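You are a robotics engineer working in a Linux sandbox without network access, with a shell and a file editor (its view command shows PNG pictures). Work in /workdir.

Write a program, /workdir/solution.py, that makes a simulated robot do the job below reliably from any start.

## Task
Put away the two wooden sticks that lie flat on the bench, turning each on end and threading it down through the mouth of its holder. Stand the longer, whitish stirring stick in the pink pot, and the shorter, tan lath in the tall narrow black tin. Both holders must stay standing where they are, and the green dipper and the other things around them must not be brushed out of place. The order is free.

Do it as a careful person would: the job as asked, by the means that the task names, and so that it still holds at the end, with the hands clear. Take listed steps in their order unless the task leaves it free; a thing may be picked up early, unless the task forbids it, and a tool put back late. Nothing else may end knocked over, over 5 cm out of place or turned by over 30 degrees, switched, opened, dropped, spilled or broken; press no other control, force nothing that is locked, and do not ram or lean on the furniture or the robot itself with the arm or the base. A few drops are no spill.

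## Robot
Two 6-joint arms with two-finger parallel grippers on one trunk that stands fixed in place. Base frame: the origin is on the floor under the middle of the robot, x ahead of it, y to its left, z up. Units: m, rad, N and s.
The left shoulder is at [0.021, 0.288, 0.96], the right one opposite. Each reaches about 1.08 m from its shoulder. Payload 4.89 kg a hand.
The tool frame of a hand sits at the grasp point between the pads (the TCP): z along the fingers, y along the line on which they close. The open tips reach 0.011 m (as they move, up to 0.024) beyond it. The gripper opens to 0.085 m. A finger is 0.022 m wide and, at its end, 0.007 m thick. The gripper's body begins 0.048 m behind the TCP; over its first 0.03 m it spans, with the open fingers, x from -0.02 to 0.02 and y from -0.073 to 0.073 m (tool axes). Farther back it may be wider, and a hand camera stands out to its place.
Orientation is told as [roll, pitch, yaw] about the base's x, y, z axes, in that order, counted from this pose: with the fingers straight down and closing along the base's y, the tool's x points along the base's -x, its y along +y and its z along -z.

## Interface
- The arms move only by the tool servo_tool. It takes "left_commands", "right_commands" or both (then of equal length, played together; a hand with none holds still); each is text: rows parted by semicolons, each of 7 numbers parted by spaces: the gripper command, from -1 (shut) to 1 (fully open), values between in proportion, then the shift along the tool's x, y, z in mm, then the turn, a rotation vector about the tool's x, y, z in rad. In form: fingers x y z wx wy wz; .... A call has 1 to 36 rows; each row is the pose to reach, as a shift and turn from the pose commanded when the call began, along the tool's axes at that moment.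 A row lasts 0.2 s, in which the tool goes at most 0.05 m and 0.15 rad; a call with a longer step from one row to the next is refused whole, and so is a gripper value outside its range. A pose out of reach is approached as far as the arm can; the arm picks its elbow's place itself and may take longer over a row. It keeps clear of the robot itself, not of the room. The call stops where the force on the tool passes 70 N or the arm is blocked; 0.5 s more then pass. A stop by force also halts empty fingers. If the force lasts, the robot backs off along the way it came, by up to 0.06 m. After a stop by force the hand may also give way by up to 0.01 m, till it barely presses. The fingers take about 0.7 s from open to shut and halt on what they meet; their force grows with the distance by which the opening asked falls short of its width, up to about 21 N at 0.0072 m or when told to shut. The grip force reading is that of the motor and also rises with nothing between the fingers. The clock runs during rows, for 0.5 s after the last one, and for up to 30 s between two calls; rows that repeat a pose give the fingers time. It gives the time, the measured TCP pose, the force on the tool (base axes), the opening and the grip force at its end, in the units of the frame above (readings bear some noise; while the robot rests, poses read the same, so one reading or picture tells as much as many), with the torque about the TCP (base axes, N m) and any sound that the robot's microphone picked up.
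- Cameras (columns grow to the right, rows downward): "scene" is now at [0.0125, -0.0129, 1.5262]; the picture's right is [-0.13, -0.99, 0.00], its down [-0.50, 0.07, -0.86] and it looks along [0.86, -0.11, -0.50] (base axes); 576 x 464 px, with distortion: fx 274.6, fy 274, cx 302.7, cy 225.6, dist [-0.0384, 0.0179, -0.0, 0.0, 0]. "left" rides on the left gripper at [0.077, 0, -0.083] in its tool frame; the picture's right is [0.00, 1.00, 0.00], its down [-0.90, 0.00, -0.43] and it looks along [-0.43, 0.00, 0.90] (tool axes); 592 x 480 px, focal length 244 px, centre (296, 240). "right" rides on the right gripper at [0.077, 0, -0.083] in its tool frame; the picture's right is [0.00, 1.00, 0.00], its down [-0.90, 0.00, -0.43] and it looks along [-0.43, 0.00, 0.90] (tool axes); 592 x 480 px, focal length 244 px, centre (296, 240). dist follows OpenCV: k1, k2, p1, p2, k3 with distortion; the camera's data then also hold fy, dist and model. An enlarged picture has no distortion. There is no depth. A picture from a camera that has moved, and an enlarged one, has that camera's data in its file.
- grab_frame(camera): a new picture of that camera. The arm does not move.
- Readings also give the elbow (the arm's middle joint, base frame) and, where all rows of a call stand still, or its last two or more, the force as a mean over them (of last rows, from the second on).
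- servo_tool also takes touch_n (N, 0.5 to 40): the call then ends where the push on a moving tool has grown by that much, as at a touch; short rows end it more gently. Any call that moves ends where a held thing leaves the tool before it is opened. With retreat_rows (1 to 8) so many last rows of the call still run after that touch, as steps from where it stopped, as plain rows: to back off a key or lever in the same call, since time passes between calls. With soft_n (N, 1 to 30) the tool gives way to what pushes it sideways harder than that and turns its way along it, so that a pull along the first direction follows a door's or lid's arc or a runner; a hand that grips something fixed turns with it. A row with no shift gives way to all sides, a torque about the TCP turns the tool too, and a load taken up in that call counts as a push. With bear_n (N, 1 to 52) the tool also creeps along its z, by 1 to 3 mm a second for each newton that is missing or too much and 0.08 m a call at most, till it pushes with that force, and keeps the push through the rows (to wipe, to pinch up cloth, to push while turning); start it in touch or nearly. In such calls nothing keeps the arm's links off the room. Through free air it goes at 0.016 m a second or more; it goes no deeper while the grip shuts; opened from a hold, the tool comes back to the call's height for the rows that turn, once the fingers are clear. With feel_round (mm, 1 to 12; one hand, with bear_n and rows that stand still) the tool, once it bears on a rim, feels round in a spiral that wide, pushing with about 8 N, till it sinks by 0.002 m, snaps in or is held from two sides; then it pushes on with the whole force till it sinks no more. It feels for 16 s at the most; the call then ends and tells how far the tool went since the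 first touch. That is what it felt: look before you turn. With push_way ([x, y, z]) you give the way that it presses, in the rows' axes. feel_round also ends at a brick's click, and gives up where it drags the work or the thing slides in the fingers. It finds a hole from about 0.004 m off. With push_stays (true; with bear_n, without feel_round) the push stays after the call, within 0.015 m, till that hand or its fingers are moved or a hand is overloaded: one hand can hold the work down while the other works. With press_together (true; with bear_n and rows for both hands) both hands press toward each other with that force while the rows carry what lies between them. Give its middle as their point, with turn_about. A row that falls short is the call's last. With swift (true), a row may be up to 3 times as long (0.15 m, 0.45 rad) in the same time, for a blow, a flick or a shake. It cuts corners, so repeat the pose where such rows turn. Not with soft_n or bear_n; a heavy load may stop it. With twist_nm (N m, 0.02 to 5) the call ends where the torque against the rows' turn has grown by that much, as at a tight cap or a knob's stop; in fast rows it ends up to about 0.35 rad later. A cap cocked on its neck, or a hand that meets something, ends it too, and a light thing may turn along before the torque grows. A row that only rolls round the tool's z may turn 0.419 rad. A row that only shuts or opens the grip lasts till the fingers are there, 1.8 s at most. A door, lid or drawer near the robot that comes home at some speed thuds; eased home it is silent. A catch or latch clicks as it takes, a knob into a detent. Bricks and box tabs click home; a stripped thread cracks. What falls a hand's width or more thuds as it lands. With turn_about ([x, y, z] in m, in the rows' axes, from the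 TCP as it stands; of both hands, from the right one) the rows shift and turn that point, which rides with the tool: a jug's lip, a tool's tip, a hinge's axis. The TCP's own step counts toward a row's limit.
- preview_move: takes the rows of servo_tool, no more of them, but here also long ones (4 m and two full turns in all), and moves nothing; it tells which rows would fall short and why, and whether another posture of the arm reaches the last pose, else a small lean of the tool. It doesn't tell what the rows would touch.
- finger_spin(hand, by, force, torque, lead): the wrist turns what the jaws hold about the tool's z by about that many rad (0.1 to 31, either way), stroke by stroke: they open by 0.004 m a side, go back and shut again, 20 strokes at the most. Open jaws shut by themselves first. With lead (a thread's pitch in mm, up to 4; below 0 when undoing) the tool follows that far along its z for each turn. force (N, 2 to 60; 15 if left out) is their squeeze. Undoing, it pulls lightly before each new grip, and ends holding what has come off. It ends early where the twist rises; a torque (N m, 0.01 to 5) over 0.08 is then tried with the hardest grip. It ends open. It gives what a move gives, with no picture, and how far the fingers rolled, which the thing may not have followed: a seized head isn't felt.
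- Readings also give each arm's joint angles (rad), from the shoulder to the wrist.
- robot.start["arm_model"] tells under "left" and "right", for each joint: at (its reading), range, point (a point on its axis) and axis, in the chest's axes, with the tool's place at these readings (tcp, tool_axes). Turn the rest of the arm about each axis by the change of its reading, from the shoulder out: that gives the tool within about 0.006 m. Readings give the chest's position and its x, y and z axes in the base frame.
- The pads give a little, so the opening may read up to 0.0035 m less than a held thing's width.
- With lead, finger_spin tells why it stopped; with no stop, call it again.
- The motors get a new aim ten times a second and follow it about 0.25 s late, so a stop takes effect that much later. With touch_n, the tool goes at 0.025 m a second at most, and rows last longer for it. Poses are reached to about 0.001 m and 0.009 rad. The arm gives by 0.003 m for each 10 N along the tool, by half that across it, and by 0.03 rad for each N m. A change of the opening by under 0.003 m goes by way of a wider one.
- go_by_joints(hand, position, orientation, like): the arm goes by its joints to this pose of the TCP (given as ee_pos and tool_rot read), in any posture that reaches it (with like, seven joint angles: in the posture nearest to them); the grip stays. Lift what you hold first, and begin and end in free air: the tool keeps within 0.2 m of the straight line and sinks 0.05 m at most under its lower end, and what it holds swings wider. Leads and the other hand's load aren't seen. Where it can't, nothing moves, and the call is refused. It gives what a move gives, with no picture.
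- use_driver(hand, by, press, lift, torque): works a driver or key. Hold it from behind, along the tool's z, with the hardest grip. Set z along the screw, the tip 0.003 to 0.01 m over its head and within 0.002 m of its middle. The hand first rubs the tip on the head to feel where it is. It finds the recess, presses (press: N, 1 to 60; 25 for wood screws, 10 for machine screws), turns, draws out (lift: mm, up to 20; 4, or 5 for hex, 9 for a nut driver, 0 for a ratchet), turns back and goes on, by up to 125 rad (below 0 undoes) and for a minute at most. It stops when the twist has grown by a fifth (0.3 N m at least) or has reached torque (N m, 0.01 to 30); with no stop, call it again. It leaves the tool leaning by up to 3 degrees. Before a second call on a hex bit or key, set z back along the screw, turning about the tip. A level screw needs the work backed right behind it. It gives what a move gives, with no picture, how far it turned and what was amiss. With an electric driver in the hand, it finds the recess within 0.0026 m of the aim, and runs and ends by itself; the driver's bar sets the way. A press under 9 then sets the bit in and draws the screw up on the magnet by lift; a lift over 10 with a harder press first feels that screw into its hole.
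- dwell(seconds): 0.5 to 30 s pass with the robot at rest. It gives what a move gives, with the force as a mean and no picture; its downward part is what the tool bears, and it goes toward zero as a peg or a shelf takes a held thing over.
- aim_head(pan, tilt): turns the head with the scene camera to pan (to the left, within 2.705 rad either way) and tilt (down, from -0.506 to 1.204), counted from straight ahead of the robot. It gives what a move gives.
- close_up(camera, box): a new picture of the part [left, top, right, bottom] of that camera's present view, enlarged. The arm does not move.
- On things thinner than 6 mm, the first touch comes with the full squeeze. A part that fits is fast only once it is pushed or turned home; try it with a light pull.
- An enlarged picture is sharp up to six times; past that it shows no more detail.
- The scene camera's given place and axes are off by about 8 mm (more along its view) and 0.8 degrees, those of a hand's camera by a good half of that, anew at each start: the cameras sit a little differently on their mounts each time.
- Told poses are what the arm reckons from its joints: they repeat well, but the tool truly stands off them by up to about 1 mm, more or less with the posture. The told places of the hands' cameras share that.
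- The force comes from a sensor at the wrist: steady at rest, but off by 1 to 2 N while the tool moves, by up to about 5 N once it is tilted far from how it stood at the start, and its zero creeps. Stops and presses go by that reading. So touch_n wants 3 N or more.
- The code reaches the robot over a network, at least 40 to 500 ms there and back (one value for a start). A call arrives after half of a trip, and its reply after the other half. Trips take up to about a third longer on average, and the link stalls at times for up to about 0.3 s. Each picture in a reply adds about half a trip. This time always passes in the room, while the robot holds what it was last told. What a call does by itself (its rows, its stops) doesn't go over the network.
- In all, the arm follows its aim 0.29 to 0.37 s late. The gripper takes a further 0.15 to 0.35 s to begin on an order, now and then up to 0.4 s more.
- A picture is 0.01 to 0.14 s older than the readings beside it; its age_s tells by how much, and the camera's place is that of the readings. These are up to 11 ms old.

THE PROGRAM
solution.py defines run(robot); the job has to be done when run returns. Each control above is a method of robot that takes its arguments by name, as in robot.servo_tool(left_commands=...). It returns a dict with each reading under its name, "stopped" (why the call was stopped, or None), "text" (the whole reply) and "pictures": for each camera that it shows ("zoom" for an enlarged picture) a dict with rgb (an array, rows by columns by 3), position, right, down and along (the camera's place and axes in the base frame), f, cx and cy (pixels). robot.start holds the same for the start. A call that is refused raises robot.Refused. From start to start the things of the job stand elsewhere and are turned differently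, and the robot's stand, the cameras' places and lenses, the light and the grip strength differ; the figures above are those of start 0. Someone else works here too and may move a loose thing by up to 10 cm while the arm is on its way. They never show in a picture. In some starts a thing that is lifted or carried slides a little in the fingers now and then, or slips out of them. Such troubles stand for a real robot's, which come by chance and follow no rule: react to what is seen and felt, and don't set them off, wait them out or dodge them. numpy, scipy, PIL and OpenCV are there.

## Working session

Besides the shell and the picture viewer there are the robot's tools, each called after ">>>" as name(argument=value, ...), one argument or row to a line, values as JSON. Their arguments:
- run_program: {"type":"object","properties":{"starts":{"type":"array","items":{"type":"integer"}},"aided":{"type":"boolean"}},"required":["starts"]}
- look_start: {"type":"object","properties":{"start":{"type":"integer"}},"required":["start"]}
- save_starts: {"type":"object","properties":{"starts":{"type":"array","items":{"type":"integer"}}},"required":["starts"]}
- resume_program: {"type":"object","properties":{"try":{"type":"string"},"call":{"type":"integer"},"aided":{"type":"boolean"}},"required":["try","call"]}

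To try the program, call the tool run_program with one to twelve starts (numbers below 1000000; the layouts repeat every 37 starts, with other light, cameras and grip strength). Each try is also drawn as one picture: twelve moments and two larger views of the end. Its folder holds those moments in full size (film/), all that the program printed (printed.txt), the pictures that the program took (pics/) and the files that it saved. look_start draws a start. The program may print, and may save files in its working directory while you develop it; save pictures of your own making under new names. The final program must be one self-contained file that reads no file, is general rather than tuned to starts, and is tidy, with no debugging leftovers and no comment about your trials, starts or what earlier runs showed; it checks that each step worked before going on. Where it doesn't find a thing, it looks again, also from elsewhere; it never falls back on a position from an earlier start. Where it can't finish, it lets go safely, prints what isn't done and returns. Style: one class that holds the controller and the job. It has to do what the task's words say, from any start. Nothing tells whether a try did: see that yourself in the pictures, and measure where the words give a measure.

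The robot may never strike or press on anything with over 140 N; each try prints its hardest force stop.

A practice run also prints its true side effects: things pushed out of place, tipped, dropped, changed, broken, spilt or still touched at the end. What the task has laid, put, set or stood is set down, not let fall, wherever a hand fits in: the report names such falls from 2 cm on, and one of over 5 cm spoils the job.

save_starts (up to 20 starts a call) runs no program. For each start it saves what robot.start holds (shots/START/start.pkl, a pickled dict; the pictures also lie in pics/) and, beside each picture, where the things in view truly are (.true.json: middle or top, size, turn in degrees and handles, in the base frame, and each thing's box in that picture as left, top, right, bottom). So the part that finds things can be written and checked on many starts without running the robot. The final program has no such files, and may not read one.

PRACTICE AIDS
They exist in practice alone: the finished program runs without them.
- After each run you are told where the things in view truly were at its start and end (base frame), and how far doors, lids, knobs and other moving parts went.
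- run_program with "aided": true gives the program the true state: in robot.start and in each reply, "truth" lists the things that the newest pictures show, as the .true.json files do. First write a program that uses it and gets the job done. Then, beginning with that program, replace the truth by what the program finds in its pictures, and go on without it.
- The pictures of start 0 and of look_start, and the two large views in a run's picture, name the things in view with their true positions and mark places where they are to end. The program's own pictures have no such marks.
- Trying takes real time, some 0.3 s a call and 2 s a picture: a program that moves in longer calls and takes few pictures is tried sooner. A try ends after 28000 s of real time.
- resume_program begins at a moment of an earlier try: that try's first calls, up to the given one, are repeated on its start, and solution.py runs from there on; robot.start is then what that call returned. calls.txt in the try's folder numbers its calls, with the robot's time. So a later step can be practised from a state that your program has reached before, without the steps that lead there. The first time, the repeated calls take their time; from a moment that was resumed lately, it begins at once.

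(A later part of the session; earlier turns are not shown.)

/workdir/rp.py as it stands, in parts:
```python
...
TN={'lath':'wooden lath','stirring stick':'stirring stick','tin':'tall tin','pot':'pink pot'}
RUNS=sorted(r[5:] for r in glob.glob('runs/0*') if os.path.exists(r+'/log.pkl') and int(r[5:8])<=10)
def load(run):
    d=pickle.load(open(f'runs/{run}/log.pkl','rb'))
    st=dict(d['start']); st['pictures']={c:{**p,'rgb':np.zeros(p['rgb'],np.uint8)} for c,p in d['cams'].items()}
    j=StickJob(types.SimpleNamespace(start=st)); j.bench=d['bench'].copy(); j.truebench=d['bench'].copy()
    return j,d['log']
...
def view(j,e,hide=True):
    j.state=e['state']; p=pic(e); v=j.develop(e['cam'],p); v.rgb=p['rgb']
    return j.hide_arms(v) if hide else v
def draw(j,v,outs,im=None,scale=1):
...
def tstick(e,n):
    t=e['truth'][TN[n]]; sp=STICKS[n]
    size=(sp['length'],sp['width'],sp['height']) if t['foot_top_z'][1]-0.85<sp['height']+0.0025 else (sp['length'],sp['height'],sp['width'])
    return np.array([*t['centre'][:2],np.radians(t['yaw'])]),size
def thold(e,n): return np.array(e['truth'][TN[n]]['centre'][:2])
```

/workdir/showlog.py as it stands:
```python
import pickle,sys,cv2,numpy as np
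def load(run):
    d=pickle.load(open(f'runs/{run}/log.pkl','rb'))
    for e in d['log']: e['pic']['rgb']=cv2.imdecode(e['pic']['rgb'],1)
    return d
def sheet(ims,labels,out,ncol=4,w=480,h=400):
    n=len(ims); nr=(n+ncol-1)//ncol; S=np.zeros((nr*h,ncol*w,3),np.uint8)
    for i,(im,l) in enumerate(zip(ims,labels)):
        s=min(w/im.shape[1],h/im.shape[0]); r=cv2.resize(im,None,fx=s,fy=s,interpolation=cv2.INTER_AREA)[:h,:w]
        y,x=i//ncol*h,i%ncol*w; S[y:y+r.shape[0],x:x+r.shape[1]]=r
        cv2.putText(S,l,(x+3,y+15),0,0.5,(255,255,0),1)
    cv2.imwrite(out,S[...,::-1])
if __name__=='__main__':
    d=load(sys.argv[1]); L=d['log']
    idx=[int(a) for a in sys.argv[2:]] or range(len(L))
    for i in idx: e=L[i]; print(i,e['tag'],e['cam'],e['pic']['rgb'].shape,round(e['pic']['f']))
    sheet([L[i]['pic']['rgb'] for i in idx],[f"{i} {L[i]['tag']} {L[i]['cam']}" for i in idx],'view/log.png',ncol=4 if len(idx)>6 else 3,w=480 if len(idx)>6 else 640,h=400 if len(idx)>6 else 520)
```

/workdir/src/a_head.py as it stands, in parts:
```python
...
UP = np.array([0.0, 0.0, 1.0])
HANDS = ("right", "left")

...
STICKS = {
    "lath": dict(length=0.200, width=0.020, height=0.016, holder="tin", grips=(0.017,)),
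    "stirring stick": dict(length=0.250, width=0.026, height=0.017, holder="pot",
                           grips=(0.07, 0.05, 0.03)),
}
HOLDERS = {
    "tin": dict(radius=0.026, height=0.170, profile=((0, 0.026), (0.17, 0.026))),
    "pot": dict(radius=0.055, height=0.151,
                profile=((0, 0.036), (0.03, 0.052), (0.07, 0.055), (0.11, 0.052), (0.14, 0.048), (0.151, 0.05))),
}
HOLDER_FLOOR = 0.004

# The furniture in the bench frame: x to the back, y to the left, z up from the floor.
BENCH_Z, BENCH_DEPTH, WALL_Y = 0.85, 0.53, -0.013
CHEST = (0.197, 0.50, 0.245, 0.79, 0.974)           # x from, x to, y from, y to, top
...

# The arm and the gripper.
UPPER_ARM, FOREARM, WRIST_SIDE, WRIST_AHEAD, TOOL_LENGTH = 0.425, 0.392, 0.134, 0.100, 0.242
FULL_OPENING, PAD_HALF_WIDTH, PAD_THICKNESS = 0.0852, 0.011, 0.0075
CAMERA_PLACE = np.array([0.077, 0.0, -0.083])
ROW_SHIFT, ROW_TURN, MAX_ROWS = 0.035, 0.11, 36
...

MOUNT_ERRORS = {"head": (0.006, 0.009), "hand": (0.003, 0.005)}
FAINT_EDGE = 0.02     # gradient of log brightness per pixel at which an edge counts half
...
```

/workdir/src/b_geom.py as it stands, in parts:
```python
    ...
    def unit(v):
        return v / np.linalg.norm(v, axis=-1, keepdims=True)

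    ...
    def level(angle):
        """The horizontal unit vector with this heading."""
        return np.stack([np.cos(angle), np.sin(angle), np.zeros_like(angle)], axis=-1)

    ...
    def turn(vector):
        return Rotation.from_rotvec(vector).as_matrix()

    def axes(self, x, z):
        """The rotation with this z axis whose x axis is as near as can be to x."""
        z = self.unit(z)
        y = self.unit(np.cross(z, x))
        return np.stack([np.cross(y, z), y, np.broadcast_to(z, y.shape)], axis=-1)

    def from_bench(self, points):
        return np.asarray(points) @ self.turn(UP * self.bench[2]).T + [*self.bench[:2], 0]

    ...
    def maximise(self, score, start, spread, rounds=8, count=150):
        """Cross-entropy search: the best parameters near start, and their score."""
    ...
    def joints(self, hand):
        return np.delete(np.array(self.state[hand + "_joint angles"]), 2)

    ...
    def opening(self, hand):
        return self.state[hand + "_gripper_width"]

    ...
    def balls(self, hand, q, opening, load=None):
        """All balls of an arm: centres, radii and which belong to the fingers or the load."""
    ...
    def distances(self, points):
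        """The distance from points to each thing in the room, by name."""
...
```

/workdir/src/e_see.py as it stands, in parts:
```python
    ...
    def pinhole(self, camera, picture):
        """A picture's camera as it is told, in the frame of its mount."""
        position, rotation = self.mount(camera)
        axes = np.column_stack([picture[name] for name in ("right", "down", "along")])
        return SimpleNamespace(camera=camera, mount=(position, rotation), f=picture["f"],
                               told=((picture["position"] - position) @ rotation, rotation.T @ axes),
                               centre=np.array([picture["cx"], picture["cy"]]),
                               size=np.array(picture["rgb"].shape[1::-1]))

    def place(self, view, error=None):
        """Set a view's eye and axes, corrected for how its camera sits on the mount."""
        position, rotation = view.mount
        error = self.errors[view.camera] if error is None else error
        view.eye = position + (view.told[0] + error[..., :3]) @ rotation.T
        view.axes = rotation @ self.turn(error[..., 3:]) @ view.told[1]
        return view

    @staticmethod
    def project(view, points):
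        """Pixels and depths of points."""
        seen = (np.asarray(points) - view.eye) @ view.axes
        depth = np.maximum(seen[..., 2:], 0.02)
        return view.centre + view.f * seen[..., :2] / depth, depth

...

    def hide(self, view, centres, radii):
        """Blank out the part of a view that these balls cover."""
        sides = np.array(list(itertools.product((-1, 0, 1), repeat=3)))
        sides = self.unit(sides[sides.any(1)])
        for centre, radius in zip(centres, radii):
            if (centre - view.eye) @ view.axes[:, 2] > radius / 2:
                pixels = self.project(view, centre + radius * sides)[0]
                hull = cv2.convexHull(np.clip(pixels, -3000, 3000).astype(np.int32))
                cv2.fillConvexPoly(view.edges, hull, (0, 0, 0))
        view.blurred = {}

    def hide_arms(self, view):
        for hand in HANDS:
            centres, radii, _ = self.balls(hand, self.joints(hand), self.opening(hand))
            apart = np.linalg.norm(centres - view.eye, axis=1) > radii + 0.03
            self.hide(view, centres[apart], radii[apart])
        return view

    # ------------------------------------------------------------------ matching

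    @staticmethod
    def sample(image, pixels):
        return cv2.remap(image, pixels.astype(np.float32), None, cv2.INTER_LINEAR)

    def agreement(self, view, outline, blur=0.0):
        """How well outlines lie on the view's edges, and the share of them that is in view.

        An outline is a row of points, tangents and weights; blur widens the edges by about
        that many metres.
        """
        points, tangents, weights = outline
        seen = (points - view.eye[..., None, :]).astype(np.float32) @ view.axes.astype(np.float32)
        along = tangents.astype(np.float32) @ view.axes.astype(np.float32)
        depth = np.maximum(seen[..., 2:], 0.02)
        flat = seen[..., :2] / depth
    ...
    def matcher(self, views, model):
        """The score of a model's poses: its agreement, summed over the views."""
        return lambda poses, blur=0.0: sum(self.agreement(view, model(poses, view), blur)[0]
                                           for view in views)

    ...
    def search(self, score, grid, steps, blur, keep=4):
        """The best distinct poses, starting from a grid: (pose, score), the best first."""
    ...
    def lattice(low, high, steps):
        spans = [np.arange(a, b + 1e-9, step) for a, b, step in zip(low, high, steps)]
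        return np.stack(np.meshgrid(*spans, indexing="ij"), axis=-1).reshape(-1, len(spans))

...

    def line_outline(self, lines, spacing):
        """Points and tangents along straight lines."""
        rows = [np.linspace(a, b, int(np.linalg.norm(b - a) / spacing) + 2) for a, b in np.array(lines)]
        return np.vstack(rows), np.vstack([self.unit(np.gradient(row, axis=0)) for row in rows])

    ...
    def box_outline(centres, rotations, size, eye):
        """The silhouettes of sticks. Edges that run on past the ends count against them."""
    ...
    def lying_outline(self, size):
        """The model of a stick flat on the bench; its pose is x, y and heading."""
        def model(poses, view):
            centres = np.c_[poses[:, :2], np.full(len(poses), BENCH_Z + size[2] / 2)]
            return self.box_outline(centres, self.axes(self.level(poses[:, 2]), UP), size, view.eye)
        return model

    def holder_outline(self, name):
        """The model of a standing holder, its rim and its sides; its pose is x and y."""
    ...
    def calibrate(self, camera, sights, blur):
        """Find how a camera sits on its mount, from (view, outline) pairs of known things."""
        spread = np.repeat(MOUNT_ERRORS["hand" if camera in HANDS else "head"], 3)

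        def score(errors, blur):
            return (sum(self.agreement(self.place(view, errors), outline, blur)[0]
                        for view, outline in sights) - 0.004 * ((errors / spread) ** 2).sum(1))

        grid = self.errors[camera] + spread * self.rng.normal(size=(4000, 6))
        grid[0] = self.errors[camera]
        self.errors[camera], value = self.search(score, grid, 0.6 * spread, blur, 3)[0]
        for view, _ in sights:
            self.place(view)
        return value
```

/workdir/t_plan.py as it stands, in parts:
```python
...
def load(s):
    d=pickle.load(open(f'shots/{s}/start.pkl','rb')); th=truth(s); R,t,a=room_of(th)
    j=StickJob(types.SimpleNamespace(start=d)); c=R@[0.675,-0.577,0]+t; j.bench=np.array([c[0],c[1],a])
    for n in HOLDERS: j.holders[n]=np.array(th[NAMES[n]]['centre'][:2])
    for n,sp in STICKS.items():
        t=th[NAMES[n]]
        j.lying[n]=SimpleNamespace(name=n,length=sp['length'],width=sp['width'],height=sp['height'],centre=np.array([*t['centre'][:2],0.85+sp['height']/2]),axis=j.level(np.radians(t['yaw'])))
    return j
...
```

```bash
cd /workdir && sed -i 's/"hand": (0.003, 0.005)/"hand": (0.004, 0.005)/' src/a_head.py && sed -i 's/spread \* self.rng.normal(size=(4000, 6))/1.2 * spread * self.rng.normal(size=(12000, 6))/' src/e_see.py && cat > fitroom.py <<'E'
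from rp import *
def padout(j,v):
    P=[];T=[];x=0.011
    for s in (1,-1):
        for a,b,n in [((x,s*.0442,-0.024),(x,s*.0442,0.007),10),((x,s*.0493,-0.024),(x,s*.0493,0.007),10),((0.008,s*.0426,.0107),(-0.008,s*.0426,.0107),8),((-.0106,s*.0426,-0.023),(-.0106,s*.0426,0.007),10),((x,s*0.0455,-.0265),(x,s*0.048,-.0265),4)]:
            P.append(np.linspace(a,b,n)); T.append(np.tile(j.unit(np.subtract(b,a)),(n,1)))
    P,T=np.vstack(P),np.vstack(T); pos,R=v.mount; return (pos+P@R.T)[None],(T@R.T)[None],np.ones((1,len(P)))
def lid(j,z,r=0.17,a0=0,a1=2*np.pi):
    a=np.linspace(a0,a1,40); P=np.array([0.325,0.457,z])+r*j.level(a); return P,j.level(a+np.pi/2)
def W(j,PT): return j.from_bench(PT[0])[None],(PT[1]@j.turn(UP*j.bench[2]).T)[None],np.ones((1,len(PT[0])))
def join(outs): return tuple(np.hstack([np.broadcast_to(o[k],o[0].shape[:2]+o[0].shape[2:]*(k<2)) for o in outs]) for k in range(3))
if __name__=='__main__':
    D={}
    for r in RUNS:
        j,L=load(r); fv={e['cam']:view(j,e,False) for e in L if e['tag']=='fingers'}; o=r
        for h in HANDS: o+=f' {j.calibrate(h,[(fv[h],padout(j,fv[h]))],0.0012):.2f}'
        for e in [e for e in L if e['tag']=='survey'][:3]:
            v=view(j,e); c=e['cam']
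            outs=[j.lying_outline(tstick(e,n)[1])(tstick(e,n)[0][None],v) for n in STICKS]+[j.holder_outline('tin')(thold(e,'tin')[None],v),W(j,lid(j,0.998))]
            sights=[(v,join(outs))]+([(fv[c],padout(j,fv[c]))] if c in HANDS else [])
            o+=f' {c} {j.calibrate(c,sights,0.004 if c=="scene" else 0.0015):.2f}'
        D[r]=dict(j.errors); print(o,j.errors['scene']*1000,flush=True) if len(D)<6 else None
    pickle.dump(D,open('errors.pkl','wb'))
    for c in ('scene','right','left'): E=np.array([d[c] for d in D.values()])*1000; print(c,E.mean(0),E.std(0))
E
python3 fitroom.py
```

```text
007_start0 1.18 1.11 scene 0.66 right 1.79 left 1.72 [-19.2601   0.2476  -0.7653 -12.9096 -11.9384  -0.9819]
007_start9 1.11 1.09 scene 0.65 right 1.67 left 1.67 [ 5.205   5.3527  5.5482 -1.2491 -2.9331  4.8868]
008_start114 1.16 1.13 scene 0.63 right 1.76 left 1.77 [-9.2426 -1.9215 -3.5573  1.8158  5.4301  0.453 ]
008_start123 1.05 1.11 scene 0.69 right 1.72 left 1.76 [  2.0124  -2.5226  -6.754    0.3194 -15.9279  -1.0651]
008_start152 1.15 1.10 scene 0.60 right 1.88 left 1.73 [-8.8211  2.3423 -3.2916  6.1817 -4.8952 -0.5148]
scene [-4.8236 -0.3947  0.0717 -1.316  -5.2214  1.8117] [9.1403 4.7462 6.8823 6.2744 7.5146 8.1185]
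right [ 0.2086  0.4913  0.4394 -0.8754 -2.231  -1.8321] [3.7427 1.8838 5.1581 4.2932 4.9289 5.8551]
left [-0.3841  0.2118  2.2488 -1.6122 -1.4976  0.0756] [3.7407 2.8495 3.97   5.9998 5.1355 3.7875]
```

```bash
cd /workdir && cat > scan.py <<'E'
from fitroom import *
D=pickle.load(open('errors.pkl','rb')); V={c:[] for c in ('scene','right','left')}
for r in RUNS:
    j,L=load(r); j.errors=D[r]
    for e in [e for e in L if e['tag']=='survey'][:3]:
        v=view(j,e); del v.colour,v.rgb; V[e['cam']].append((j,v,e['truth']))
def scan(name,fn,vals):
    o=name
    for c in V:
        sc=np.array([np.mean([j.agreement(v,W(j,fn(j,x)))[0][0] for j,v,_ in V[c]]) for x in vals])
        pk=[i for i in range(1,len(sc)-1) if sc[i]>sc[i-1] and sc[i]>=sc[i+1] and sc[i]>0.15]
        o+=f' | {c} '+' '.join(f'{vals[i]:.4f}:{sc[i]:.2f}' for i in sorted(pk,key=lambda i:-sc[i])[:3])
    print(o)
R=lambda a,b:np.arange(a,b,0.0005)
ln=lambda j,a,b:j.line_outline([(a,b)],0.01)
if __name__=='__main__':
    scan('front z',lambda j,z:ln(j,(0,0.02,z),(0,0.85,z)),R(0.80,0.87))
    scan('front x',lambda j,x:ln(j,(x,0.02,.85),(x,0.85,.85)),R(-0.03,0.02))
    scan('right y',lambda j,y:ln(j,(0.02,y,.85),(0.48,y,.85)),R(-0.03,0.02))
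    scan('back x',lambda j,x:ln(j,(x,0.02,.85),(x,0.18,.85)),R(0.48,0.58))
    scan('chest base x',lambda j,x:ln(j,(x,0.26,.85),(x,0.77,.85)),R(0.17,0.24))
    scan('chest top right y',lambda j,y:ln(j,(0.23,y,.974),(0.48,y,.974)),R(0.22,0.29))
    scan('chest top back x',lambda j,x:ln(j,(x,0.27,.974),(x,0.38,.974)),R(0.46,0.55))
    scan('chest top front x',lambda j,x:ln(j,(x,0.62,.974),(x,0.76,.974)),R(0.18,0.25))
    scan('chest left y top',lambda j,y:ln(j,(0.23,y,.974),(0.33,y,.974)),R(0.76,0.83))
    scan('chest left y base',lambda j,y:ln(j,(0.23,y,.85),(0.33,y,.85)),R(0.76,0.83))
    for nm,a0,a1 in (('front',2.2,4.1),('back',-1,1),('right',-2.1,-1.1),('left',1.1,2.1)):
        scan('lid r top '+nm,lambda j,r:lid(j,0.998,r,a0,a1),R(0.15,0.19))
    scan('lid front z',lambda j,z:lid(j,z,0.17,2.2,4.1),R(0.96,1.01))
E
python3 scan.py
```

```text
front z | scene 0.8275:0.63 0.8520:0.63 | right 0.8385:0.61 0.8655:0.60 | left 0.8375:0.73 0.8630:0.65
front x | scene 0.0025:0.63 -0.0220:0.59 | right 0.0030:0.62 -0.0020:0.58 | left -0.0025:0.70 0.0030:0.67
right y | scene -0.0020:1.03 -0.0195:0.30 | right -0.0015:1.17 -0.0155:0.41 | left -0.0050:0.92
back x | scene 0.5340:0.48 0.5545:0.44 0.5040:0.30 | right 0.5300:0.65 0.5175:0.56 0.5525:0.55 | left 0.5065:0.15
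chest base x | scene 0.1985:0.80 | right 0.1970:1.09 0.2345:0.35 0.2265:0.32 | left 0.1975:0.70 0.2365:0.30 0.2325:0.26
chest top right y | scene 0.2530:1.20 0.2765:0.29 | right 0.2520:0.92 0.2280:0.41 0.2365:0.32 | left 0.2520:0.40 0.2355:0.30 0.2240:0.22
chest top back x | scene 0.5295:0.87 0.4990:0.15 | right 0.5250:1.10 0.4975:0.19 | left 0.5270:0.63 0.5035:0.51
chest top front x | scene 0.2010:0.40 | right 0.2020:0.65 0.1880:0.20 0.2300:0.19 | left 0.2015:0.52 0.2075:0.18
chest left y top | scene  | right 0.8290:0.75 0.8150:0.22 0.8020:0.21 | left 
chest left y base | scene  | right  | left 0.8290:0.28 0.8155:0.28 0.8210:0.27
lid r top front | scene 0.1705:0.55 | right 0.1705:0.62 0.1840:0.44 | left 0.1700:0.77 0.1785:0.16
lid r top back | scene 0.1700:0.71 | right 0.1680:0.78 | left 0.1680:0.95 0.1845:0.29
lid r top right | scene 0.1695:1.05 0.1545:0.20 | right 0.1690:1.07 | left 0.1665:0.33
lid r top left | scene 0.1695:0.78 | right 0.1685:0.48 | left 0.1700:0.82 0.1875:0.23
lid front z | scene 0.9780:0.93 0.9975:0.55 | right 0.9790:1.01 0.9965:0.65 0.9645:0.24 | left 0.9785:0.86 0.9970:0.80
```

```bash
cd /workdir && python3 - <<'E'
s=open('src/a_head.py').read()
a=s.index('BENCH_Z, BENCH_DEPTH'); b=s.index('# The arm and the gripper.')
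s=s[:a]+'''BENCH_Z, BENCH_DEPTH, BENCH_THICKNESS, WALL_Y = 0.85, 0.53, 0.025, -0.0115
TRAY = (0.195, 0.527, 0.248, 0.838, 0.974)          # upturned: x from, x to, y from, y to, top
LID = (0.3225, 0.4585, 0.169, 0.974, 0.998)         # x, y, radius, z from, z to
KEEP_OUT_BOXES = (TRAY,
                  (0.31, 0.41, 0.21, 0.25, 0.95),   # the tray's handle
                  (0.21, 0.60, 0.28, 1.00, 1.08),   # the dipper and the rest on the tray
                  (0.22, 0.60, 0.79, 2.00, 1.25))   # the back of the bench farther left
KEEP_OUT_DISCS = (LID, (0.106, 1.075, 0.215, 0.850, 1.095))     # the second is the basin

'''+s[b:]
open('src/a_head.py','w').write(s)
s=open('src/c_plan.py').read().replace('CHEST','TRAY'); open('src/c_plan.py','w').write(s)
s=open('src/e_see.py').read()
a=s.index('    def line_outline'); b=s.index('    @staticmethod\n    def box_outline')
s=s[:a]+'''    def line_outline(self, lines):
        """Points and tangents along lines, each given as start, end and number of points."""
        return (np.vstack([np.linspace(start, end, count) for start, end, count in lines]),
                np.vstack([[self.unit(np.subtract(end, start))] * count
                           for start, end, count in lines]))

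    def pad_outline(self, view):
        """The edges of the open fingers' pads, as their own hand's camera sees them."""
        lines = [((x, side * y, z), (to_x, side * to_y, to_z), count)
                 for (x, y, z), (to_x, to_y, to_z), count in PAD_EDGES for side in (1, -1)]
        (points, tangents), (position, rotation) = self.line_outline(lines), view.mount
        return ((position + points @ rotation.T)[None], (tangents @ rotation.T)[None],
                np.ones(len(points)))

    def bench_outline(self, poses, view=None):
        """The edges of the bench, the tray and the lid; a pose is the corner's x, y and turn."""
        (x0, x1, y0, y1, top), low = TRAY, BENCH_Z - BENCH_THICKNESS
        points, tangents = self.line_outline([
            ((0, 0.02, BENCH_Z), (0, y1, BENCH_Z), 16), ((0, 0.02, low), (0, y1, low), 16),
            ((0.02, 0, BENCH_Z), (x1 - 0.03, 0, BENCH_Z), 20),
            ((x0, y0 + 0.01, BENCH_Z), (x0, y1 - 0.02, BENCH_Z), 16),
            ((x0 + 0.03, y0 + 0.0055, top), (x1 - 0.03, y0 + 0.0055, top), 10),
            ((x1 - 0.0025, y0 + 0.02, top), (x1 - 0.0025, y0 + 0.13, top), 5)])
        angles = np.r_[np.linspace(0, 2 * np.pi, 24, endpoint=False), np.linspace(2.2, 4.1, 8)]
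        rim = np.c_[np.tile(LID[:2], (32, 1)), np.repeat([LID[4], LID[3] + 0.0045], (24, 8))]
        points = np.vstack([points, rim + LID[2] * self.level(angles)])
        tangents = np.vstack([tangents, self.level(angles + np.pi / 2)])
        turn = self.turn(-UP * poses[:, 2:])
        return points @ turn + (poses * (1 - UP))[:, None], tangents @ turn, np.ones(len(points))

'''+s[b:]
open('src/e_see.py','w').write(s)
s=open('src/a_head.py').read()
s=s.replace("CAMERA_PLACE = ","""PAD_EDGES = (((0.011, 0.0442, -0.024), (0.011, 0.0442, 0.007), 10),
             ((0.011, 0.0493, -0.024), (0.011, 0.0493, 0.007), 10),
             ((0.008, 0.0426, 0.0107), (-0.008, 0.0426, 0.0107), 8),
             ((-0.0106, 0.0426, -0.023), (-0.0106, 0.0426, 0.007), 10),
             ((0.011, 0.0455, -0.0265), (0.011, 0.048, -0.0265), 4))
CAMERA_PLACE = """)
open('src/a_head.py','w').write(s)
s=open('rp.py').read()
s=s.replace("j.bench=d['bench'].copy(); j.truebench=d['bench'].copy()","j.bench=d['bench'].copy(); j.bench[:2]=j.from_bench([0.0025,-0.0015,0])[:2]; j.truebench=j.bench.copy()")
open('rp.py','w').write(s)
s=open('t_plan.py').read().replace("[0.675,-0.577,0]","[0.6775,-0.5785,0]"); open('t_plan.py','w').write(s)
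E
cat > t3.py <<'E'
from rp import *
D={}
for r in RUNS:
    j,L=load(r); t0=time.time()
    e=[e for e in L if e['tag'].startswith('wide')][-1]; v=view(j,e)
    steps=(0.02,0.02,0.04); grid=j.lattice((0.5,-0.5,-1.0),(1.1,0.5,1.0),steps)
    grid[:,:2]-=(j.turn(UP*grid[:,2:])@[0.2,0.45,0])[:,:2]
    f=j.search(j.matcher([v],j.bench_outline),grid,steps,0.012,8)
    oth=[x for x in f if np.abs(x[0]-f[0][0]).max()>0.012]
    o=f'{r[4:]:9s} {time.time()-t0:.1f}s coarse {f[0][1]:.2f}/{oth[0][1]:.2f} err {np.round((f[0][0]-j.truebench)*1000)}'; j.bench=f[0][0]
    pads={e['cam']:view(j,e,False) for e in L if e['tag']=='fingers'}; pads={h:(v,j.pad_outline(v)) for h,v in pads.items()}
    o+=' pads'
    for h in HANDS: o+=f' {j.calibrate(h,[pads[h]],0.0012):.2f}'
    V={e['cam']:view(j,e) for e in [e for e in L if e['tag']=='survey'][:3]}
    steps=(0.006,0.006,0.012); grid=j.bench+j.lattice((-0.036,-0.036,-0.06),(0.036,0.036,0.06),steps)
    j.bench,s=j.search(j.matcher([V[h] for h in HANDS],j.bench_outline),grid,steps,0.004,2)[0]
    o+=f' fine {s:.2f} {np.round((j.bench-j.truebench)*1000,1)}'
    out=j.bench_outline(j.bench[None])
    for h in HANDS: o+=f' {j.calibrate(h,[pads[h],(V[h],out)],0.0015):.2f}'
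    o+=f' head {j.calibrate("scene",[(V["scene"],out)],0.004):.2f} {time.time()-t0:.1f}s'
    D[r]=(dict(j.errors),j.bench); print(o,flush=True)
pickle.dump(D,open('calib.pkl','wb'))
E
python3 t3.py
```

```text
start0    1.6s coarse 0.61/0.52 err [ 1. 24. -9.] pads 1.18 1.11 fine 1.25 [-2.2 -1.2 -3.5] 1.93 1.86 head 0.87 3.4sTraceback (most recent call last):
  File "/workdir/t3.py", line 10, in <module>
    o=f'{r[4:]:9s} {time.time()-t0:.1f}s coarse {f[0][1]:.2f}/{oth[0][1]:.2f} err {np.round((f[0][0]-j.truebench)*1000)}'; j.bench=f[0][0]
                                                               ~~~^^^
IndexError: list index out of range
```

```bash
cd /workdir && sed -i 's/oth=\[x for x in f if np.abs(x\[0\]-f\[0\]\[0\]).max()>0.012\]/oth=[x for x in f if np.abs(x[0]-f[0][0]).max()>0.03]+[(0,0)]/; s/3\.4sTrace//' t3.py && python3 t3.py
```

```text
start0    1.4s coarse 0.61/0.52 err [ 1. 24. -9.] pads 1.18 1.11 fine 1.25 [-2.2 -1.2 -3.5] 1.93 1.86 head 0.87 3.2s
start9    1.4s coarse 0.76/0.00 err [-15.  -7.  -3.] pads 1.11 1.09 fine 1.37 [-1.   0.5  7.6] 1.91 1.68 head 0.95 3.4s
start114  1.5s coarse 0.76/0.00 err [13.  2. -9.] pads 1.15 1.13 fine 1.05 [-2.8 -1.3  2.7] 1.89 1.75 head 0.91 3.4s
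start123  1.4s coarse 0.81/0.00 err [-15.  10.  -3.] pads 1.05 1.11 fine 1.41 [-2.3  1.4  1.5] 1.87 1.85 head 1.00 3.1s
start152  1.2s coarse 0.79/0.00 err [ 2. -3.  5.] pads 1.15 1.10 fine 1.39 [ 0.3 -0.   2.2] 1.96 1.72 head 0.87 3.0s
start161  1.5s coarse 0.87/0.00 err [6. 5. 7.] pads 1.12 1.08 fine 1.33 [-1.5  0.3  2.4] 1.97 1.79 head 0.96 4.1s
start190  1.8s coarse 0.77/0.00 err [-10. -22.  -7.] pads 1.05 1.10 fine 1.35 [-0.   1.4  7.9] 1.85 1.77 head 0.87 3.3s
start228  1.2s coarse 0.81/0.00 err [ 0. -0.  3.] pads 1.15 1.16 fine 1.19 [-3.8 -2.1 -2. ] 1.87 1.80 head 0.91 2.8s
start266  1.7s coarse 0.91/0.00 err [-3. 11.  2.] pads 1.12 1.09 fine 1.27 [-1.8  0.7 -0.6] 1.94 1.85 head 1.02 3.7s
start304  1.5s coarse 0.60/0.46 err [-30.  23. -24.] pads 1.19 1.08 fine 1.18 [-5.6 -0.4 -3.5] 1.90 1.78 head 0.88 3.2s
start38   1.4s coarse 0.87/0.00 err [ 18.   3. -20.] pads 1.11 1.12 fine 1.62 [ 1.3 -0.1  1.8] 1.99 1.88 head 0.94 3.0s
start47   1.3s coarse 0.65/0.32 err [-9. 30. -2.] pads 1.14 1.10 fine 1.28 [-2.3 -1.8 -5. ] 1.99 1.81 head 0.87 3.5s
start76   1.8s coarse 0.69/0.00 err [ -2.  25. -11.] pads 1.13 1.02 fine 1.17 [ 1.7 -1.  -0.4] 2.00 1.69 head 0.88 3.7s
start85   1.2s coarse 0.82/0.00 err [ 1. -0. -6.] pads 1.08 1.06 fine 1.20 [-3.9  1.  -2.1] 1.81 1.71 head 0.88 2.9s
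start199  1.2s coarse 0.79/0.00 err [16. 26. -2.] pads 1.16 1.07 fine 1.19 [-2.7 -1.5 -1.8] 1.97 1.70 head 0.85 3.1s
start237  1.6s coarse 0.66/0.52 err [26. -6.  8.] pads 1.09 1.10 fine 1.29 [-1.5 -0.5 -0.5] 1.92 1.88 head 0.92 3.6s
start275  1.5s coarse 0.86/0.00 err [-10. -12.  -2.] pads 1.12 1.16 fine 1.61 [-0.3 -0.7 -1. ] 2.01 1.95 head 0.94 3.1s
start313  1.3s coarse 0.82/0.00 err [-8.  3.  1.] pads 1.14 1.09 fine 1.12 [-4.8 -0.1 -6.2] 1.96 1.78 head 0.93 3.0s
start351  1.5s coarse 0.76/0.41 err [ -1. -31.  18.] pads 1.11 0.97 fine 1.38 [-5.7  1.5 -4. ] 1.84 1.69 head 0.96 3.5s
start389  1.6s coarse 0.84/0.00 err [-3.  6. -7.] pads 1.14 1.13 fine 1.45 [-0.9 -0.6  2.7] 1.97 1.83 head 0.94 3.3s
start427  1.4s coarse 0.80/0.00 err [-0.  2.  2.] pads 1.13 1.02 fine 1.61 [-0.4 -2.4  0.1] 2.00 1.80 head 0.91 3.0s
start465  1.5s coarse 0.63/0.49 err [-17.   9.  -3.] pads 1.03 1.04 fine 1.15 [-2.1 -0.8 -2.7] 1.84 1.62 head 0.87 3.3s
start503  1.3s coarse 0.77/0.00 err [-11.  22.  -1.] pads 1.17 1.03 fine 1.48 [-1.  -0.1  2.3] 2.01 1.73 head 0.99 3.0s
start541  1.2s coarse 0.66/0.00 err [-42.   5. -15.] pads 1.15 1.11 fine 1.08 [-2.4  0.1  3.3] 1.91 1.77 head 0.92 2.9s
start579  1.2s coarse 0.79/0.53 err [24. 18. -2.] pads 1.12 1.11 fine 1.50 [-1.8  0.5 -0.1] 1.94 1.83 head 0.91 3.0s
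start617  1.2s coarse 0.92/0.00 err [11. -3.  5.] pads 1.06 1.14 fine 1.58 [-0.4 -1.3 -1.7] 1.98 1.93 head 0.98 2.9s
```

```bash
cd /workdir && python3 - <<'E'
s=open('src/e_see.py').read()
s=s.replace('centre=np.array([picture["cx"], picture["cy"]]),','centre=np.array([picture["cx"], picture["cy"]]) - 0.5,')
s+='''
    def adjust(self, views):
        """Fit the bench's place and the hands' cameras to all these views together."""
        spread = np.tile(np.repeat(MOUNT_ERRORS["hand"], 3), 2)

        def score(poses, blur):
            errors, bench = dict(zip(HANDS, (poses[:, 3:9], poses[:, 9:]))), self.bench_outline(poses[:, :3])
            total = -PRIOR * ((poses[:, 3:] / spread) ** 2).sum(1)
            for view in views:
                self.place(view, errors[view.camera])
                total += self.agreement(view, bench, blur)[0] + PADW * self.agreement(view, self.pad_outline(view), blur / 6)[0]
            return total

        pose = np.concatenate([self.bench, *(self.errors[hand] for hand in HANDS)])
        for blur, width in ((0.003, 1), (0, 0.4)):
            pose, value = self.maximise(lambda poses: score(poses, blur), pose, width * np.r_[0.002, 0.002, 0.003, ([0.0004] * 3 + [0.003] * 3) * 2], ROUNDS, 240)
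        self.bench, self.errors["right"], self.errors["left"] = np.split(pose, (3, 9))
        for view in views:
            self.place(view)
        return value
'''
open('src/e_see.py','w').write(s)
E
cat > t4.py <<'E'
import rp
from rp import *
rp.PRIOR,rp.PADW,rp.ROUNDS=[float(a) for a in sys.argv[1:3]]+[int(sys.argv[3])]
D={};A=[];B=[];T=[]
for r in RUNS:
    j,L=load(r); j.bench=j.bench+j.rng.normal(size=3)*0.01
    F={e['cam']:view(j,e,False) for e in L if e['tag']=='fingers'}
    for h in HANDS: j.calibrate(h,[(F[h],j.pad_outline(F[h]))],0.0012)
    V={e['cam']:view(j,e,False) for e in [e for e in L if e['tag']=='survey'][:3]}
    steps=(0.008,0.008,0.016); grid=j.bench+j.lattice((-0.056,-0.056,-0.064),(0.056,0.056,0.064),steps)
    j.bench,s=j.search(j.matcher([F[h] for h in HANDS],j.bench_outline),grid,steps,0.005,2)[0]
    A.append(j.bench-j.truebench); t0=time.time()
    j.adjust([F[h] for h in HANDS]+[V[h] for h in HANDS]); T.append(time.time()-t0); B.append(j.bench-j.truebench)
    j.calibrate("scene",[(V["scene"],j.bench_outline(j.bench[None]))],0.004)
    D[r]=(dict(j.errors),j.bench)
for X in (A,B): X=np.array(X)*1000; print('mean',X.mean(0).round(1),'std',X.std(0).round(1),'max',np.abs(X).max(0).round(1))
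print(np.mean(T),[(np.mean([d[0][c] for d in D.values()],0)*1000).round(1) for c in ('right','left','scene')])
pickle.dump(D,open('calib.pkl','wb'))
E
python3 t4.py 0.004 1 15 & python3 t4.py 0.004 0.5 30; wait
```

```text
mean [-2.2 -0.2 -1. ] std [2.2 2.4 2.4] max [7.  6.4 7.7]
mean [0.1 0.1 0. ] std [0.6 0.6 1. ] max [1.1 1.3 2.4]
0.5795548328986535 [array([ 0.2,  0.5,  0.4, -0.1, -0.5, -0.6]), array([-0.4,  0.2,  2.2, -0.7, -0.2,  0.9]), array([-1.8, -2.1,  2.8,  0.7, -2.6,  2.7])]
mean [-2.2 -0.2 -1. ] std [2.2 2.4 2.4] max [7.  6.4 7.7]
mean [0.2 0.1 0. ] std [0.5 0.6 1.1] max [1.2 1.4 2.7]
1.1057028036851149 [array([ 0.2,  0.5,  0.4, -0.1, -0.7, -0.6]), array([-0.4,  0.2,  2.2, -0.8, -0.3,  0.9]), array([-1.8, -2.3,  2.6,  0.8, -2.9,  2.8])]
```

```bash
cd /workdir && python3 - <<'E'
s=open('src/e_see.py').read()
s=s.replace("-PRIOR *","-0.004 *").replace("PADW * ","").replace("ROUNDS","18")
a=s.index('    def hide(self'); b=s.index('    # ------------------------------------------------------------------ matching')
s=s[:a]+'''    def hide(self, view, centres, radii):
        """Blank out the part of a view that is covered by the hull of these balls."""
        points = centres[:, None] + np.reshape(radii, (-1, 1, 1)) * self.unit(DIRECTIONS)
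        pixels, depth = self.project(view, points.reshape(-1, 3))
        if (depth > 0.02).any():
            hull = cv2.convexHull(pixels[depth[:, 0] > 0.02].astype(np.int32))
            cv2.fillConvexPoly(view.edges, hull, (0, 0, 0))
            view.blurred = {}

    def hide_arms(self, view):
        for hand in HANDS:
            centres, radii, _ = self.balls(hand, self.joints(hand), self.opening(hand))
            position, rotation = self.pose(hand)
            x, y, z = ((centres - position) @ rotation).T
            for side in (1, -1):
                finger = (radii < 0.012) & (y * side > 0)
                self.hide(view, centres[finger], radii[finger])
            for i in np.flatnonzero((radii > 0.012) & (np.linalg.norm(centres - view.eye, axis=1) > 0.07)):
                self.hide(view, centres[i:i + 1], radii[i] + 0.003)
        return view

    def hide_holder(self, view, name):
        radius, height = HOLDERS[name]["radius"], HOLDERS[name]["height"]
        ring = np.array([*self.holders[name], BENCH_Z]) + radius * self.level(np.arange(12) * np.pi / 6)
        self.hide(view, np.vstack([ring + 0.01 * UP, ring + height * UP]), 0.002)

    def hide_tray(self, view):
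        x0, x1, y0, y1, top = TRAY
        corners = itertools.product((x0 + 0.01, x1), (y0 + 0.01, y1), (BENCH_Z + 0.03, top))
        self.hide(view, self.from_bench(list(corners)), 0)
        ring = np.array([*LID[:2], LID[4] - 0.01]) + LID[2] * self.level(np.arange(16) * np.pi / 8)
        self.hide(view, self.from_bench(ring), 0.005)

'''+s[b:]
open('src/e_see.py','w').write(s)
s=open('src/a_head.py').read()
s=s.replace('HANDS = (','DIRECTIONS = np.array([way for way in itertools.product((-1, 0, 1), repeat=3) if any(way)])\nHANDS = (')
open('src/a_head.py','w').write(s)
s=open('rp.py').read()
s+='''
CAL=pickle.load(open('calib.pkl','rb')) if os.path.exists('calib.pkl') else {}
def loadc(r):
    j,L=load(r); j.errors,j.bench=CAL[r]; return j,L
'''
open('rp.py','w').write(s)
E
cat > fitpot.py <<'E'
from rp import *
import rp
V=[]
for r in RUNS[::2]:
    j,L=loadc(r)
    for e in [e for e in L if e['tag']=='survey'][:3]:
        if e['cam']!='right': v=view(j,e); del v.rgb,v.colour; V.append((j,v,e))
def sc(n): return np.mean([j.agreement(v,j.holder_outline(n)(thold(e,n)[None],v))[0][0] for j,v,e in V])
for n,p in (('tin',[[0.001,.026],[.17,.026]]),('pot',[[0,.036],[.012,.044],[.03,.052],[.05,.055],[.075,.055],[.11,.052],[.138,.048],[.151,.05]])):
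    p=np.array(p); HOLDERS[n]['profile']=p; print(n,sc(n))
    for it in range(3):
        for i,k in [(i,1) for i in range(len(p))]+[(len(p)-1,0),(0,0)]:
            b=p[i,k]; ds=np.arange(-6,7)*0.0005; S=[]
            for d in ds: p[i,k]=b+d; S.append(sc(n))
            p[i,k]=b+ds[np.argmax(S)]
        print(n,round(sc(n),3),p.round(4).tolist())
E
python3 fitpot.py
```

```text
tin 0.5788577332370582
tin 0.683 [[0.0015, 0.025], [0.1725, 0.0245]]
tin 0.691 [[0.002, 0.0255], [0.1725, 0.025]]
tin 0.691 [[0.002, 0.0255], [0.1725, 0.025]]
pot 0.5267081083521
pot 0.64 [[0.0005, 0.0385], [0.012, 0.0445], [0.03, 0.0525], [0.05, 0.0535], [0.075, 0.0545], [0.11, 0.0525], [0.138, 0.051], [0.152, 0.053]]
pot 0.673 [[0.002, 0.039], [0.012, 0.0445], [0.03, 0.053], [0.05, 0.0535], [0.075, 0.0545], [0.11, 0.0525], [0.138, 0.051], [0.153, 0.052]]
pot 0.688 [[0.0025, 0.04], [0.012, 0.045], [0.03, 0.053], [0.05, 0.0535], [0.075, 0.0545], [0.11, 0.0525], [0.138, 0.052], [0.153, 0.0515]]
```

```bash
cd /workdir && python3 - <<'E'
s=open('src/a_head.py').read()
a=s.index('HOLDERS = {'); b=s.index('HOLDER_FLOOR')
s=s[:a]+'''HOLDERS = {     # a profile lists heights over the bench and the radii there
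    "tin": dict(radius=0.026, height=0.171, profile=((0.002, 0.0255), (0.172, 0.025))),
    "pot": dict(radius=0.055, height=0.152,
                profile=((0.002, 0.04), (0.03, 0.053), (0.075, 0.0545), (0.153, 0.0515))),
}
'''+s[b:]
open('src/a_head.py','w').write(s)
E
cat > src/f_find.py <<'E'

    # ------------------------------------------------------------------ finding things

    def bench_places(self, step, margin):
        """A grid over the bench's top, without what is within margin of the furniture."""
        flat = self.lattice((0, 0), (BENCH_DEPTH, 0.95), (step, step))
        points = self.from_bench(np.c_[flat, np.full(len(flat), BENCH_Z + 0.01)])
        return points[self.distances(points)["furniture"] > margin, :2]

    def find_holder(self, views, name, reach=np.inf):
        """The best place for a holder, within reach of where it was, and its score."""
        grid = self.bench_places(0.007, 0.8 * HOLDERS[name]["radius"])
        if name in self.holders:
            grid = grid[np.linalg.norm(grid - self.holders[name], axis=1) < reach]
        score = self.matcher(views, self.holder_outline(name))
        return self.search(score, grid, (0.007, 0.007), 0.004, 3)

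    def find_lying(self, views, name):
        spec, steps = STICKS[name], (0.01, 0.01, 0.08)
        places, headings = self.bench_places(steps[0], 0), np.arange(0, np.pi, steps[2])
        grid = np.c_[np.repeat(places, len(headings), axis=0), np.tile(headings, len(places))]
        ends = self.level(grid[:, 2]) * 0.45 * spec["length"] * np.array([-1, 1])[:, None, None]
        ends += np.c_[grid[:, :2], np.full(len(grid), BENCH_Z + 0.01)]
        grid = grid[self.distances(ends)["furniture"].min(0) > -0.005]
        size = (spec["length"], spec["width"], spec["height"])
        return self.search(self.matcher(views, self.lying_outline(size)), grid, steps, 0.005, 6)
E
cat > t5.py <<'E'
from rp import *
def derr(p,t):
    a=t[2]; d=p[:2]-t[:2]; return np.array([d@[np.cos(a),np.sin(a)],d@[-np.sin(a),np.cos(a)],np.degrees((p[2]-a+np.pi/2)%np.pi-np.pi/2)/1000])*1000
for r in RUNS[int(sys.argv[1])::2]:
    j,L=loadc(r); E=[e for e in L if e['tag']=='survey'][:3]; V=[view(j,e) for e in E]; e=E[-1]; o=f'{r[9:]:4s}'; t0=time.time()
    for n in ('pot','tin'):
        f=j.find_holder(V,n); j.holders[n]=f[0][0]; oth=[x for x in f if np.abs(x[0]-f[0][0]).max()>0.005]+[(0,0)]
        o+=f' {n} {f[0][1]:.2f}/{oth[0][1]:.2f} {np.round((f[0][0]-thold(e,n))*1000).astype(int)}'
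    for v in V:
        for n in HOLDERS: j.hide_holder(v,n)
        j.hide_tray(v)
    for n in STICKS:
        f=j.find_lying(V,n); t,size=tstick(e,n); oth=[x for x in f if np.abs(derr(x[0],f[0][0])).max()>5]+[(0,0)]
        per=np.array([j.agreement(v,j.lying_outline(size)(f[0][0][None],v)) for v in V])[...,0]
        o+=f' | {n[:4]} {f[0][1]:.2f}/{oth[0][1]:.2f} {derr(f[0][0],t).round().astype(int)} {(per[:,0]*100).astype(int)}'
    print(o,f'{time.time()-t0:.0f}s',flush=True)
E
export OMP_NUM_THREADS=1 OPENBLAS_NUM_THREADS=1; python3 t4.py 0 0 0 >/dev/null; python3 t5.py 0 > a.txt & python3 t5.py 1 > b.txt; wait; cat a.txt b.txt
```

```text
0    pot 2.11/0.00 [ 1 -2] tin 2.71/0.73 [ 1 -2] | lath 2.29/2.28 [ -73 -184   81] [56 91 81] | stir 1.79/1.44 [ 4 -4  0] [66 64 48] 2s
114  pot 2.32/0.00 [ 0 -2] tin 2.29/0.63 [ 0 -2] | lath 2.11/2.05 [ 1  2 -1] [81 93 35] | stir 1.73/1.29 [ 2 -4  0] [56 57 59] 2s
152  pot 2.38/0.00 [ 1 -1] tin 2.18/0.57 [1 0] | lath 2.93/1.96 [1 1 0] [ 89 106  98] | stir 1.70/1.46 [ 2  2 -1] [59 61 48] 2s
190  pot 1.76/0.00 [-1  0] tin 2.41/0.83 [0 0] | lath 2.75/2.30 [ 1 -1  1] [109 107  58] | stir 1.94/1.44 [3 4 1] [71 62 60] 2s
266  pot 1.74/0.00 [0 2] tin 2.33/0.51 [0 2] | lath 1.81/0.00 [ 0 -2  0] [59 68 53] | stir 1.52/1.29 [3 4 0] [68 62 20] 2s
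38   pot 1.63/0.00 [-1  0] tin 2.41/0.52 [ 0 -1] | lath 1.99/1.93 [0 0 1] [55 74 68] | stir 1.78/1.43 [3 3 0] [52 63 62] 2s
76   pot 1.95/0.00 [ 0 -1] tin 2.25/0.52 [ 0 -1] | lath 2.03/2.00 [ 132 -268   81] [47 73 81] | stir 1.90/0.85 [4 4 0] [68 68 53] 2s
199  pot 2.16/0.54 [0 0] tin 2.12/0.59 [0 0] | lath 2.35/2.12 [  15 -329  -72] [63 92 79] | stir 1.94/1.39 [3 4 0] [72 68 53] 2s
275  pot 1.72/0.00 [1 0] tin 2.37/0.52 [ 1 -1] | lath 2.19/2.03 [-1  0  1] [62 73 83] | stir 2.01/1.77 [-2 -3  0] [69 63 67] 2s
351  pot 2.01/0.00 [0 2] tin 2.45/0.78 [0 2] | lath 2.10/1.86 [ 0 -1  1] [62 85 61] | stir 1.95/1.32 [-4 -3  0] [79 65 50] 2s
427  pot 1.91/0.00 [ 0 -2] tin 2.44/0.47 [ 0 -1] | lath 2.24/1.05 [-1  2 -1] [80 93 49] | stir 1.43/1.41 [-269  -93  -40] [53 53 35] 2s
503  pot 1.91/0.00 [-1  1] tin 2.59/0.49 [0 0] | lath 2.70/1.94 [ 1 -2  0] [ 97 102  70] | stir 1.80/1.52 [4 4 0] [74 69 36] 2s
579  pot 1.81/0.00 [ 0 -1] tin 2.56/0.72 [ 0 -1] | lath 2.80/2.06 [1 1 0] [ 92 107  80] | stir 1.71/1.51 [-3  4  0] [75 63 32] 2s
9    pot 1.54/0.00 [0 0] tin 2.19/0.62 [1 0] | lath 1.99/1.85 [-1 -1  0] [66 69 62] | stir 1.88/1.44 [4 3 0] [68 63 56] 2s
123  pot 1.58/0.00 [0 1] tin 2.32/0.49 [1 1] | lath 2.04/1.60 [0 0 0] [66 87 49] | stir 1.59/1.58 [-3 -3  1] [74 62 21] 2s
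161  pot 1.83/0.00 [1 1] tin 2.40/0.73 [0 1] | lath 2.04/2.03 [ 194 -290  -86] [55 82 65] | stir 1.99/1.44 [-3 -3  1] [68 65 65] 2s
228  pot 2.38/0.00 [0 1] tin 2.31/0.61 [0 0] | lath 2.39/2.15 [-1  1  0] [101  86  50] | stir 1.70/1.49 [-1 -4  1] [45 54 69] 2s
304  pot 2.00/0.00 [ 0 -1] tin 2.36/0.62 [ 1 -1] | lath 2.05/1.76 [-104  283  -78] [65 85 53] | stir 1.53/1.01 [-2 -4  1] [60 63 29] 2s
47   pot 1.70/0.00 [1 0] tin 2.58/0.51 [1 0] | lath 2.43/1.65 [ 0 -2  1] [100 103  38] | stir 1.59/1.36 [2 3 1] [64 50 43] 2s
85   pot 1.97/0.00 [ 0 -1] tin 2.25/0.45 [0 0] | lath 2.43/2.35 [-1  0  0] [ 99 105  38] | stir 1.86/1.40 [ 2 -4  0] [70 61 54] 2s
237  pot 1.73/0.00 [0 1] tin 2.36/0.65 [1 1] | lath 2.62/2.04 [-1  1  0] [78 98 84] | stir 1.67/1.61 [-275  -43  -11] [57 59 49] 2s
313  pot 2.00/0.62 [-1 -1] tin 2.37/0.72 [ 0 -1] | lath 2.41/1.51 [-1  1  1] [84 98 58] | stir 1.56/1.25 [-2  3  0] [63 58 34] 2s
389  pot 1.84/0.00 [ 0 -1] tin 2.45/0.59 [ 0 -2] | lath 1.97/1.84 [1 0 0] [67 71 57] | stir 2.01/1.54 [-2 -4  0] [80 67 52] 2s
465  pot 1.99/0.00 [0 0] tin 2.27/0.59 [ 1 -1] | lath 2.26/2.05 [-222  241  -85] [59 80 85] | stir 1.61/1.12 [ 2 -4  0] [67 55 37] 2s
541  pot 1.86/0.00 [0 1] tin 2.11/0.63 [1 0] | lath 2.61/1.96 [1 2 0] [95 92 72] | stir 1.97/1.56 [2 4 0] [65 62 68] 2s
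617  pot 1.62/0.00 [0 0] tin 2.41/0.64 [ 0 -1] | lath 2.03/1.47 [ 0 -1  0] [87 93 22] | stir 1.47/1.46 [-2 -4  0] [63 61 22] 2s
```

```bash
cd /workdir && cat > fitstick.py <<'E'
from rp import *
V=[]; ims=[]
for r in RUNS:
    j,L=loadc(r)
    for e in [e for e in L if e['tag']=='survey'][:2]+[e for e in L if e['tag'].startswith('pre:')]:
        if e['tag']!='survey' and e['truth'][TN[e['tag'][4:]]]['foot_top_z'][1]>0.869: continue
        v=view(j,e)
        if e['tag']=='pre:stirring stick' and len(ims)<6 and r[-1] in '2459': ims.append(draw(j,v,[j.lying_outline((.25,.026,.017))(tstick(e,'stirring stick')[0][None],v)],scale=2)[:700,350:830])
        del v.rgb,v.colour; V.append((j,v,e))
sheet(ims,['']*6,'view/log.png',6,320,470)
for n in STICKS:
  for kind in ('scene','right','pre'):
    W=[x for x in V if (x[2]['tag']=='survey' and x[2]['cam']==kind) or x[2]['tag']==kind+':'+n]
    sp=STICKS[n]; p=np.array([sp['length'],sp['width'],sp['height']])
    def sc(p):
        return np.mean([j.agreement(v,j.box_outline(np.r_[t[:2],.85+sp['height']/2][None],j.axes(j.level(t[2:]),UP),p,v.eye))[0][0] for j,v,e in W for t in [tstick(e,n)[0]]])
    s0=sc(p)
    for it in range(3):
        for k in (1,2,0):
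            b=p[k]; ds=np.arange(-8,9)*0.0005*(1+(k==0)); S=[]
            for d in ds: p[k]=b+d; S.append(sc(p))
            p[k]=b+ds[np.argmax(S)]
    print(n,kind,len(W),round(s0,2),round(sc(p),2),p)
E
python3 fitstick.py
```

```text
lath scene 26 0.72 0.76 [0.199  0.0185 0.0145]
lath right 26 0.81 0.92 [0.199 0.018 0.015]
lath pre 37 0.48 0.5 [0.201  0.019  0.0155]
stirring stick scene 26 0.37 0.74 [0.245  0.0195 0.014 ]
stirring stick right 26 0.21 0.89 [0.245  0.0205 0.013 ]
stirring stick pre 34 0.38 0.5 [0.247  0.0245 0.012 ]
```

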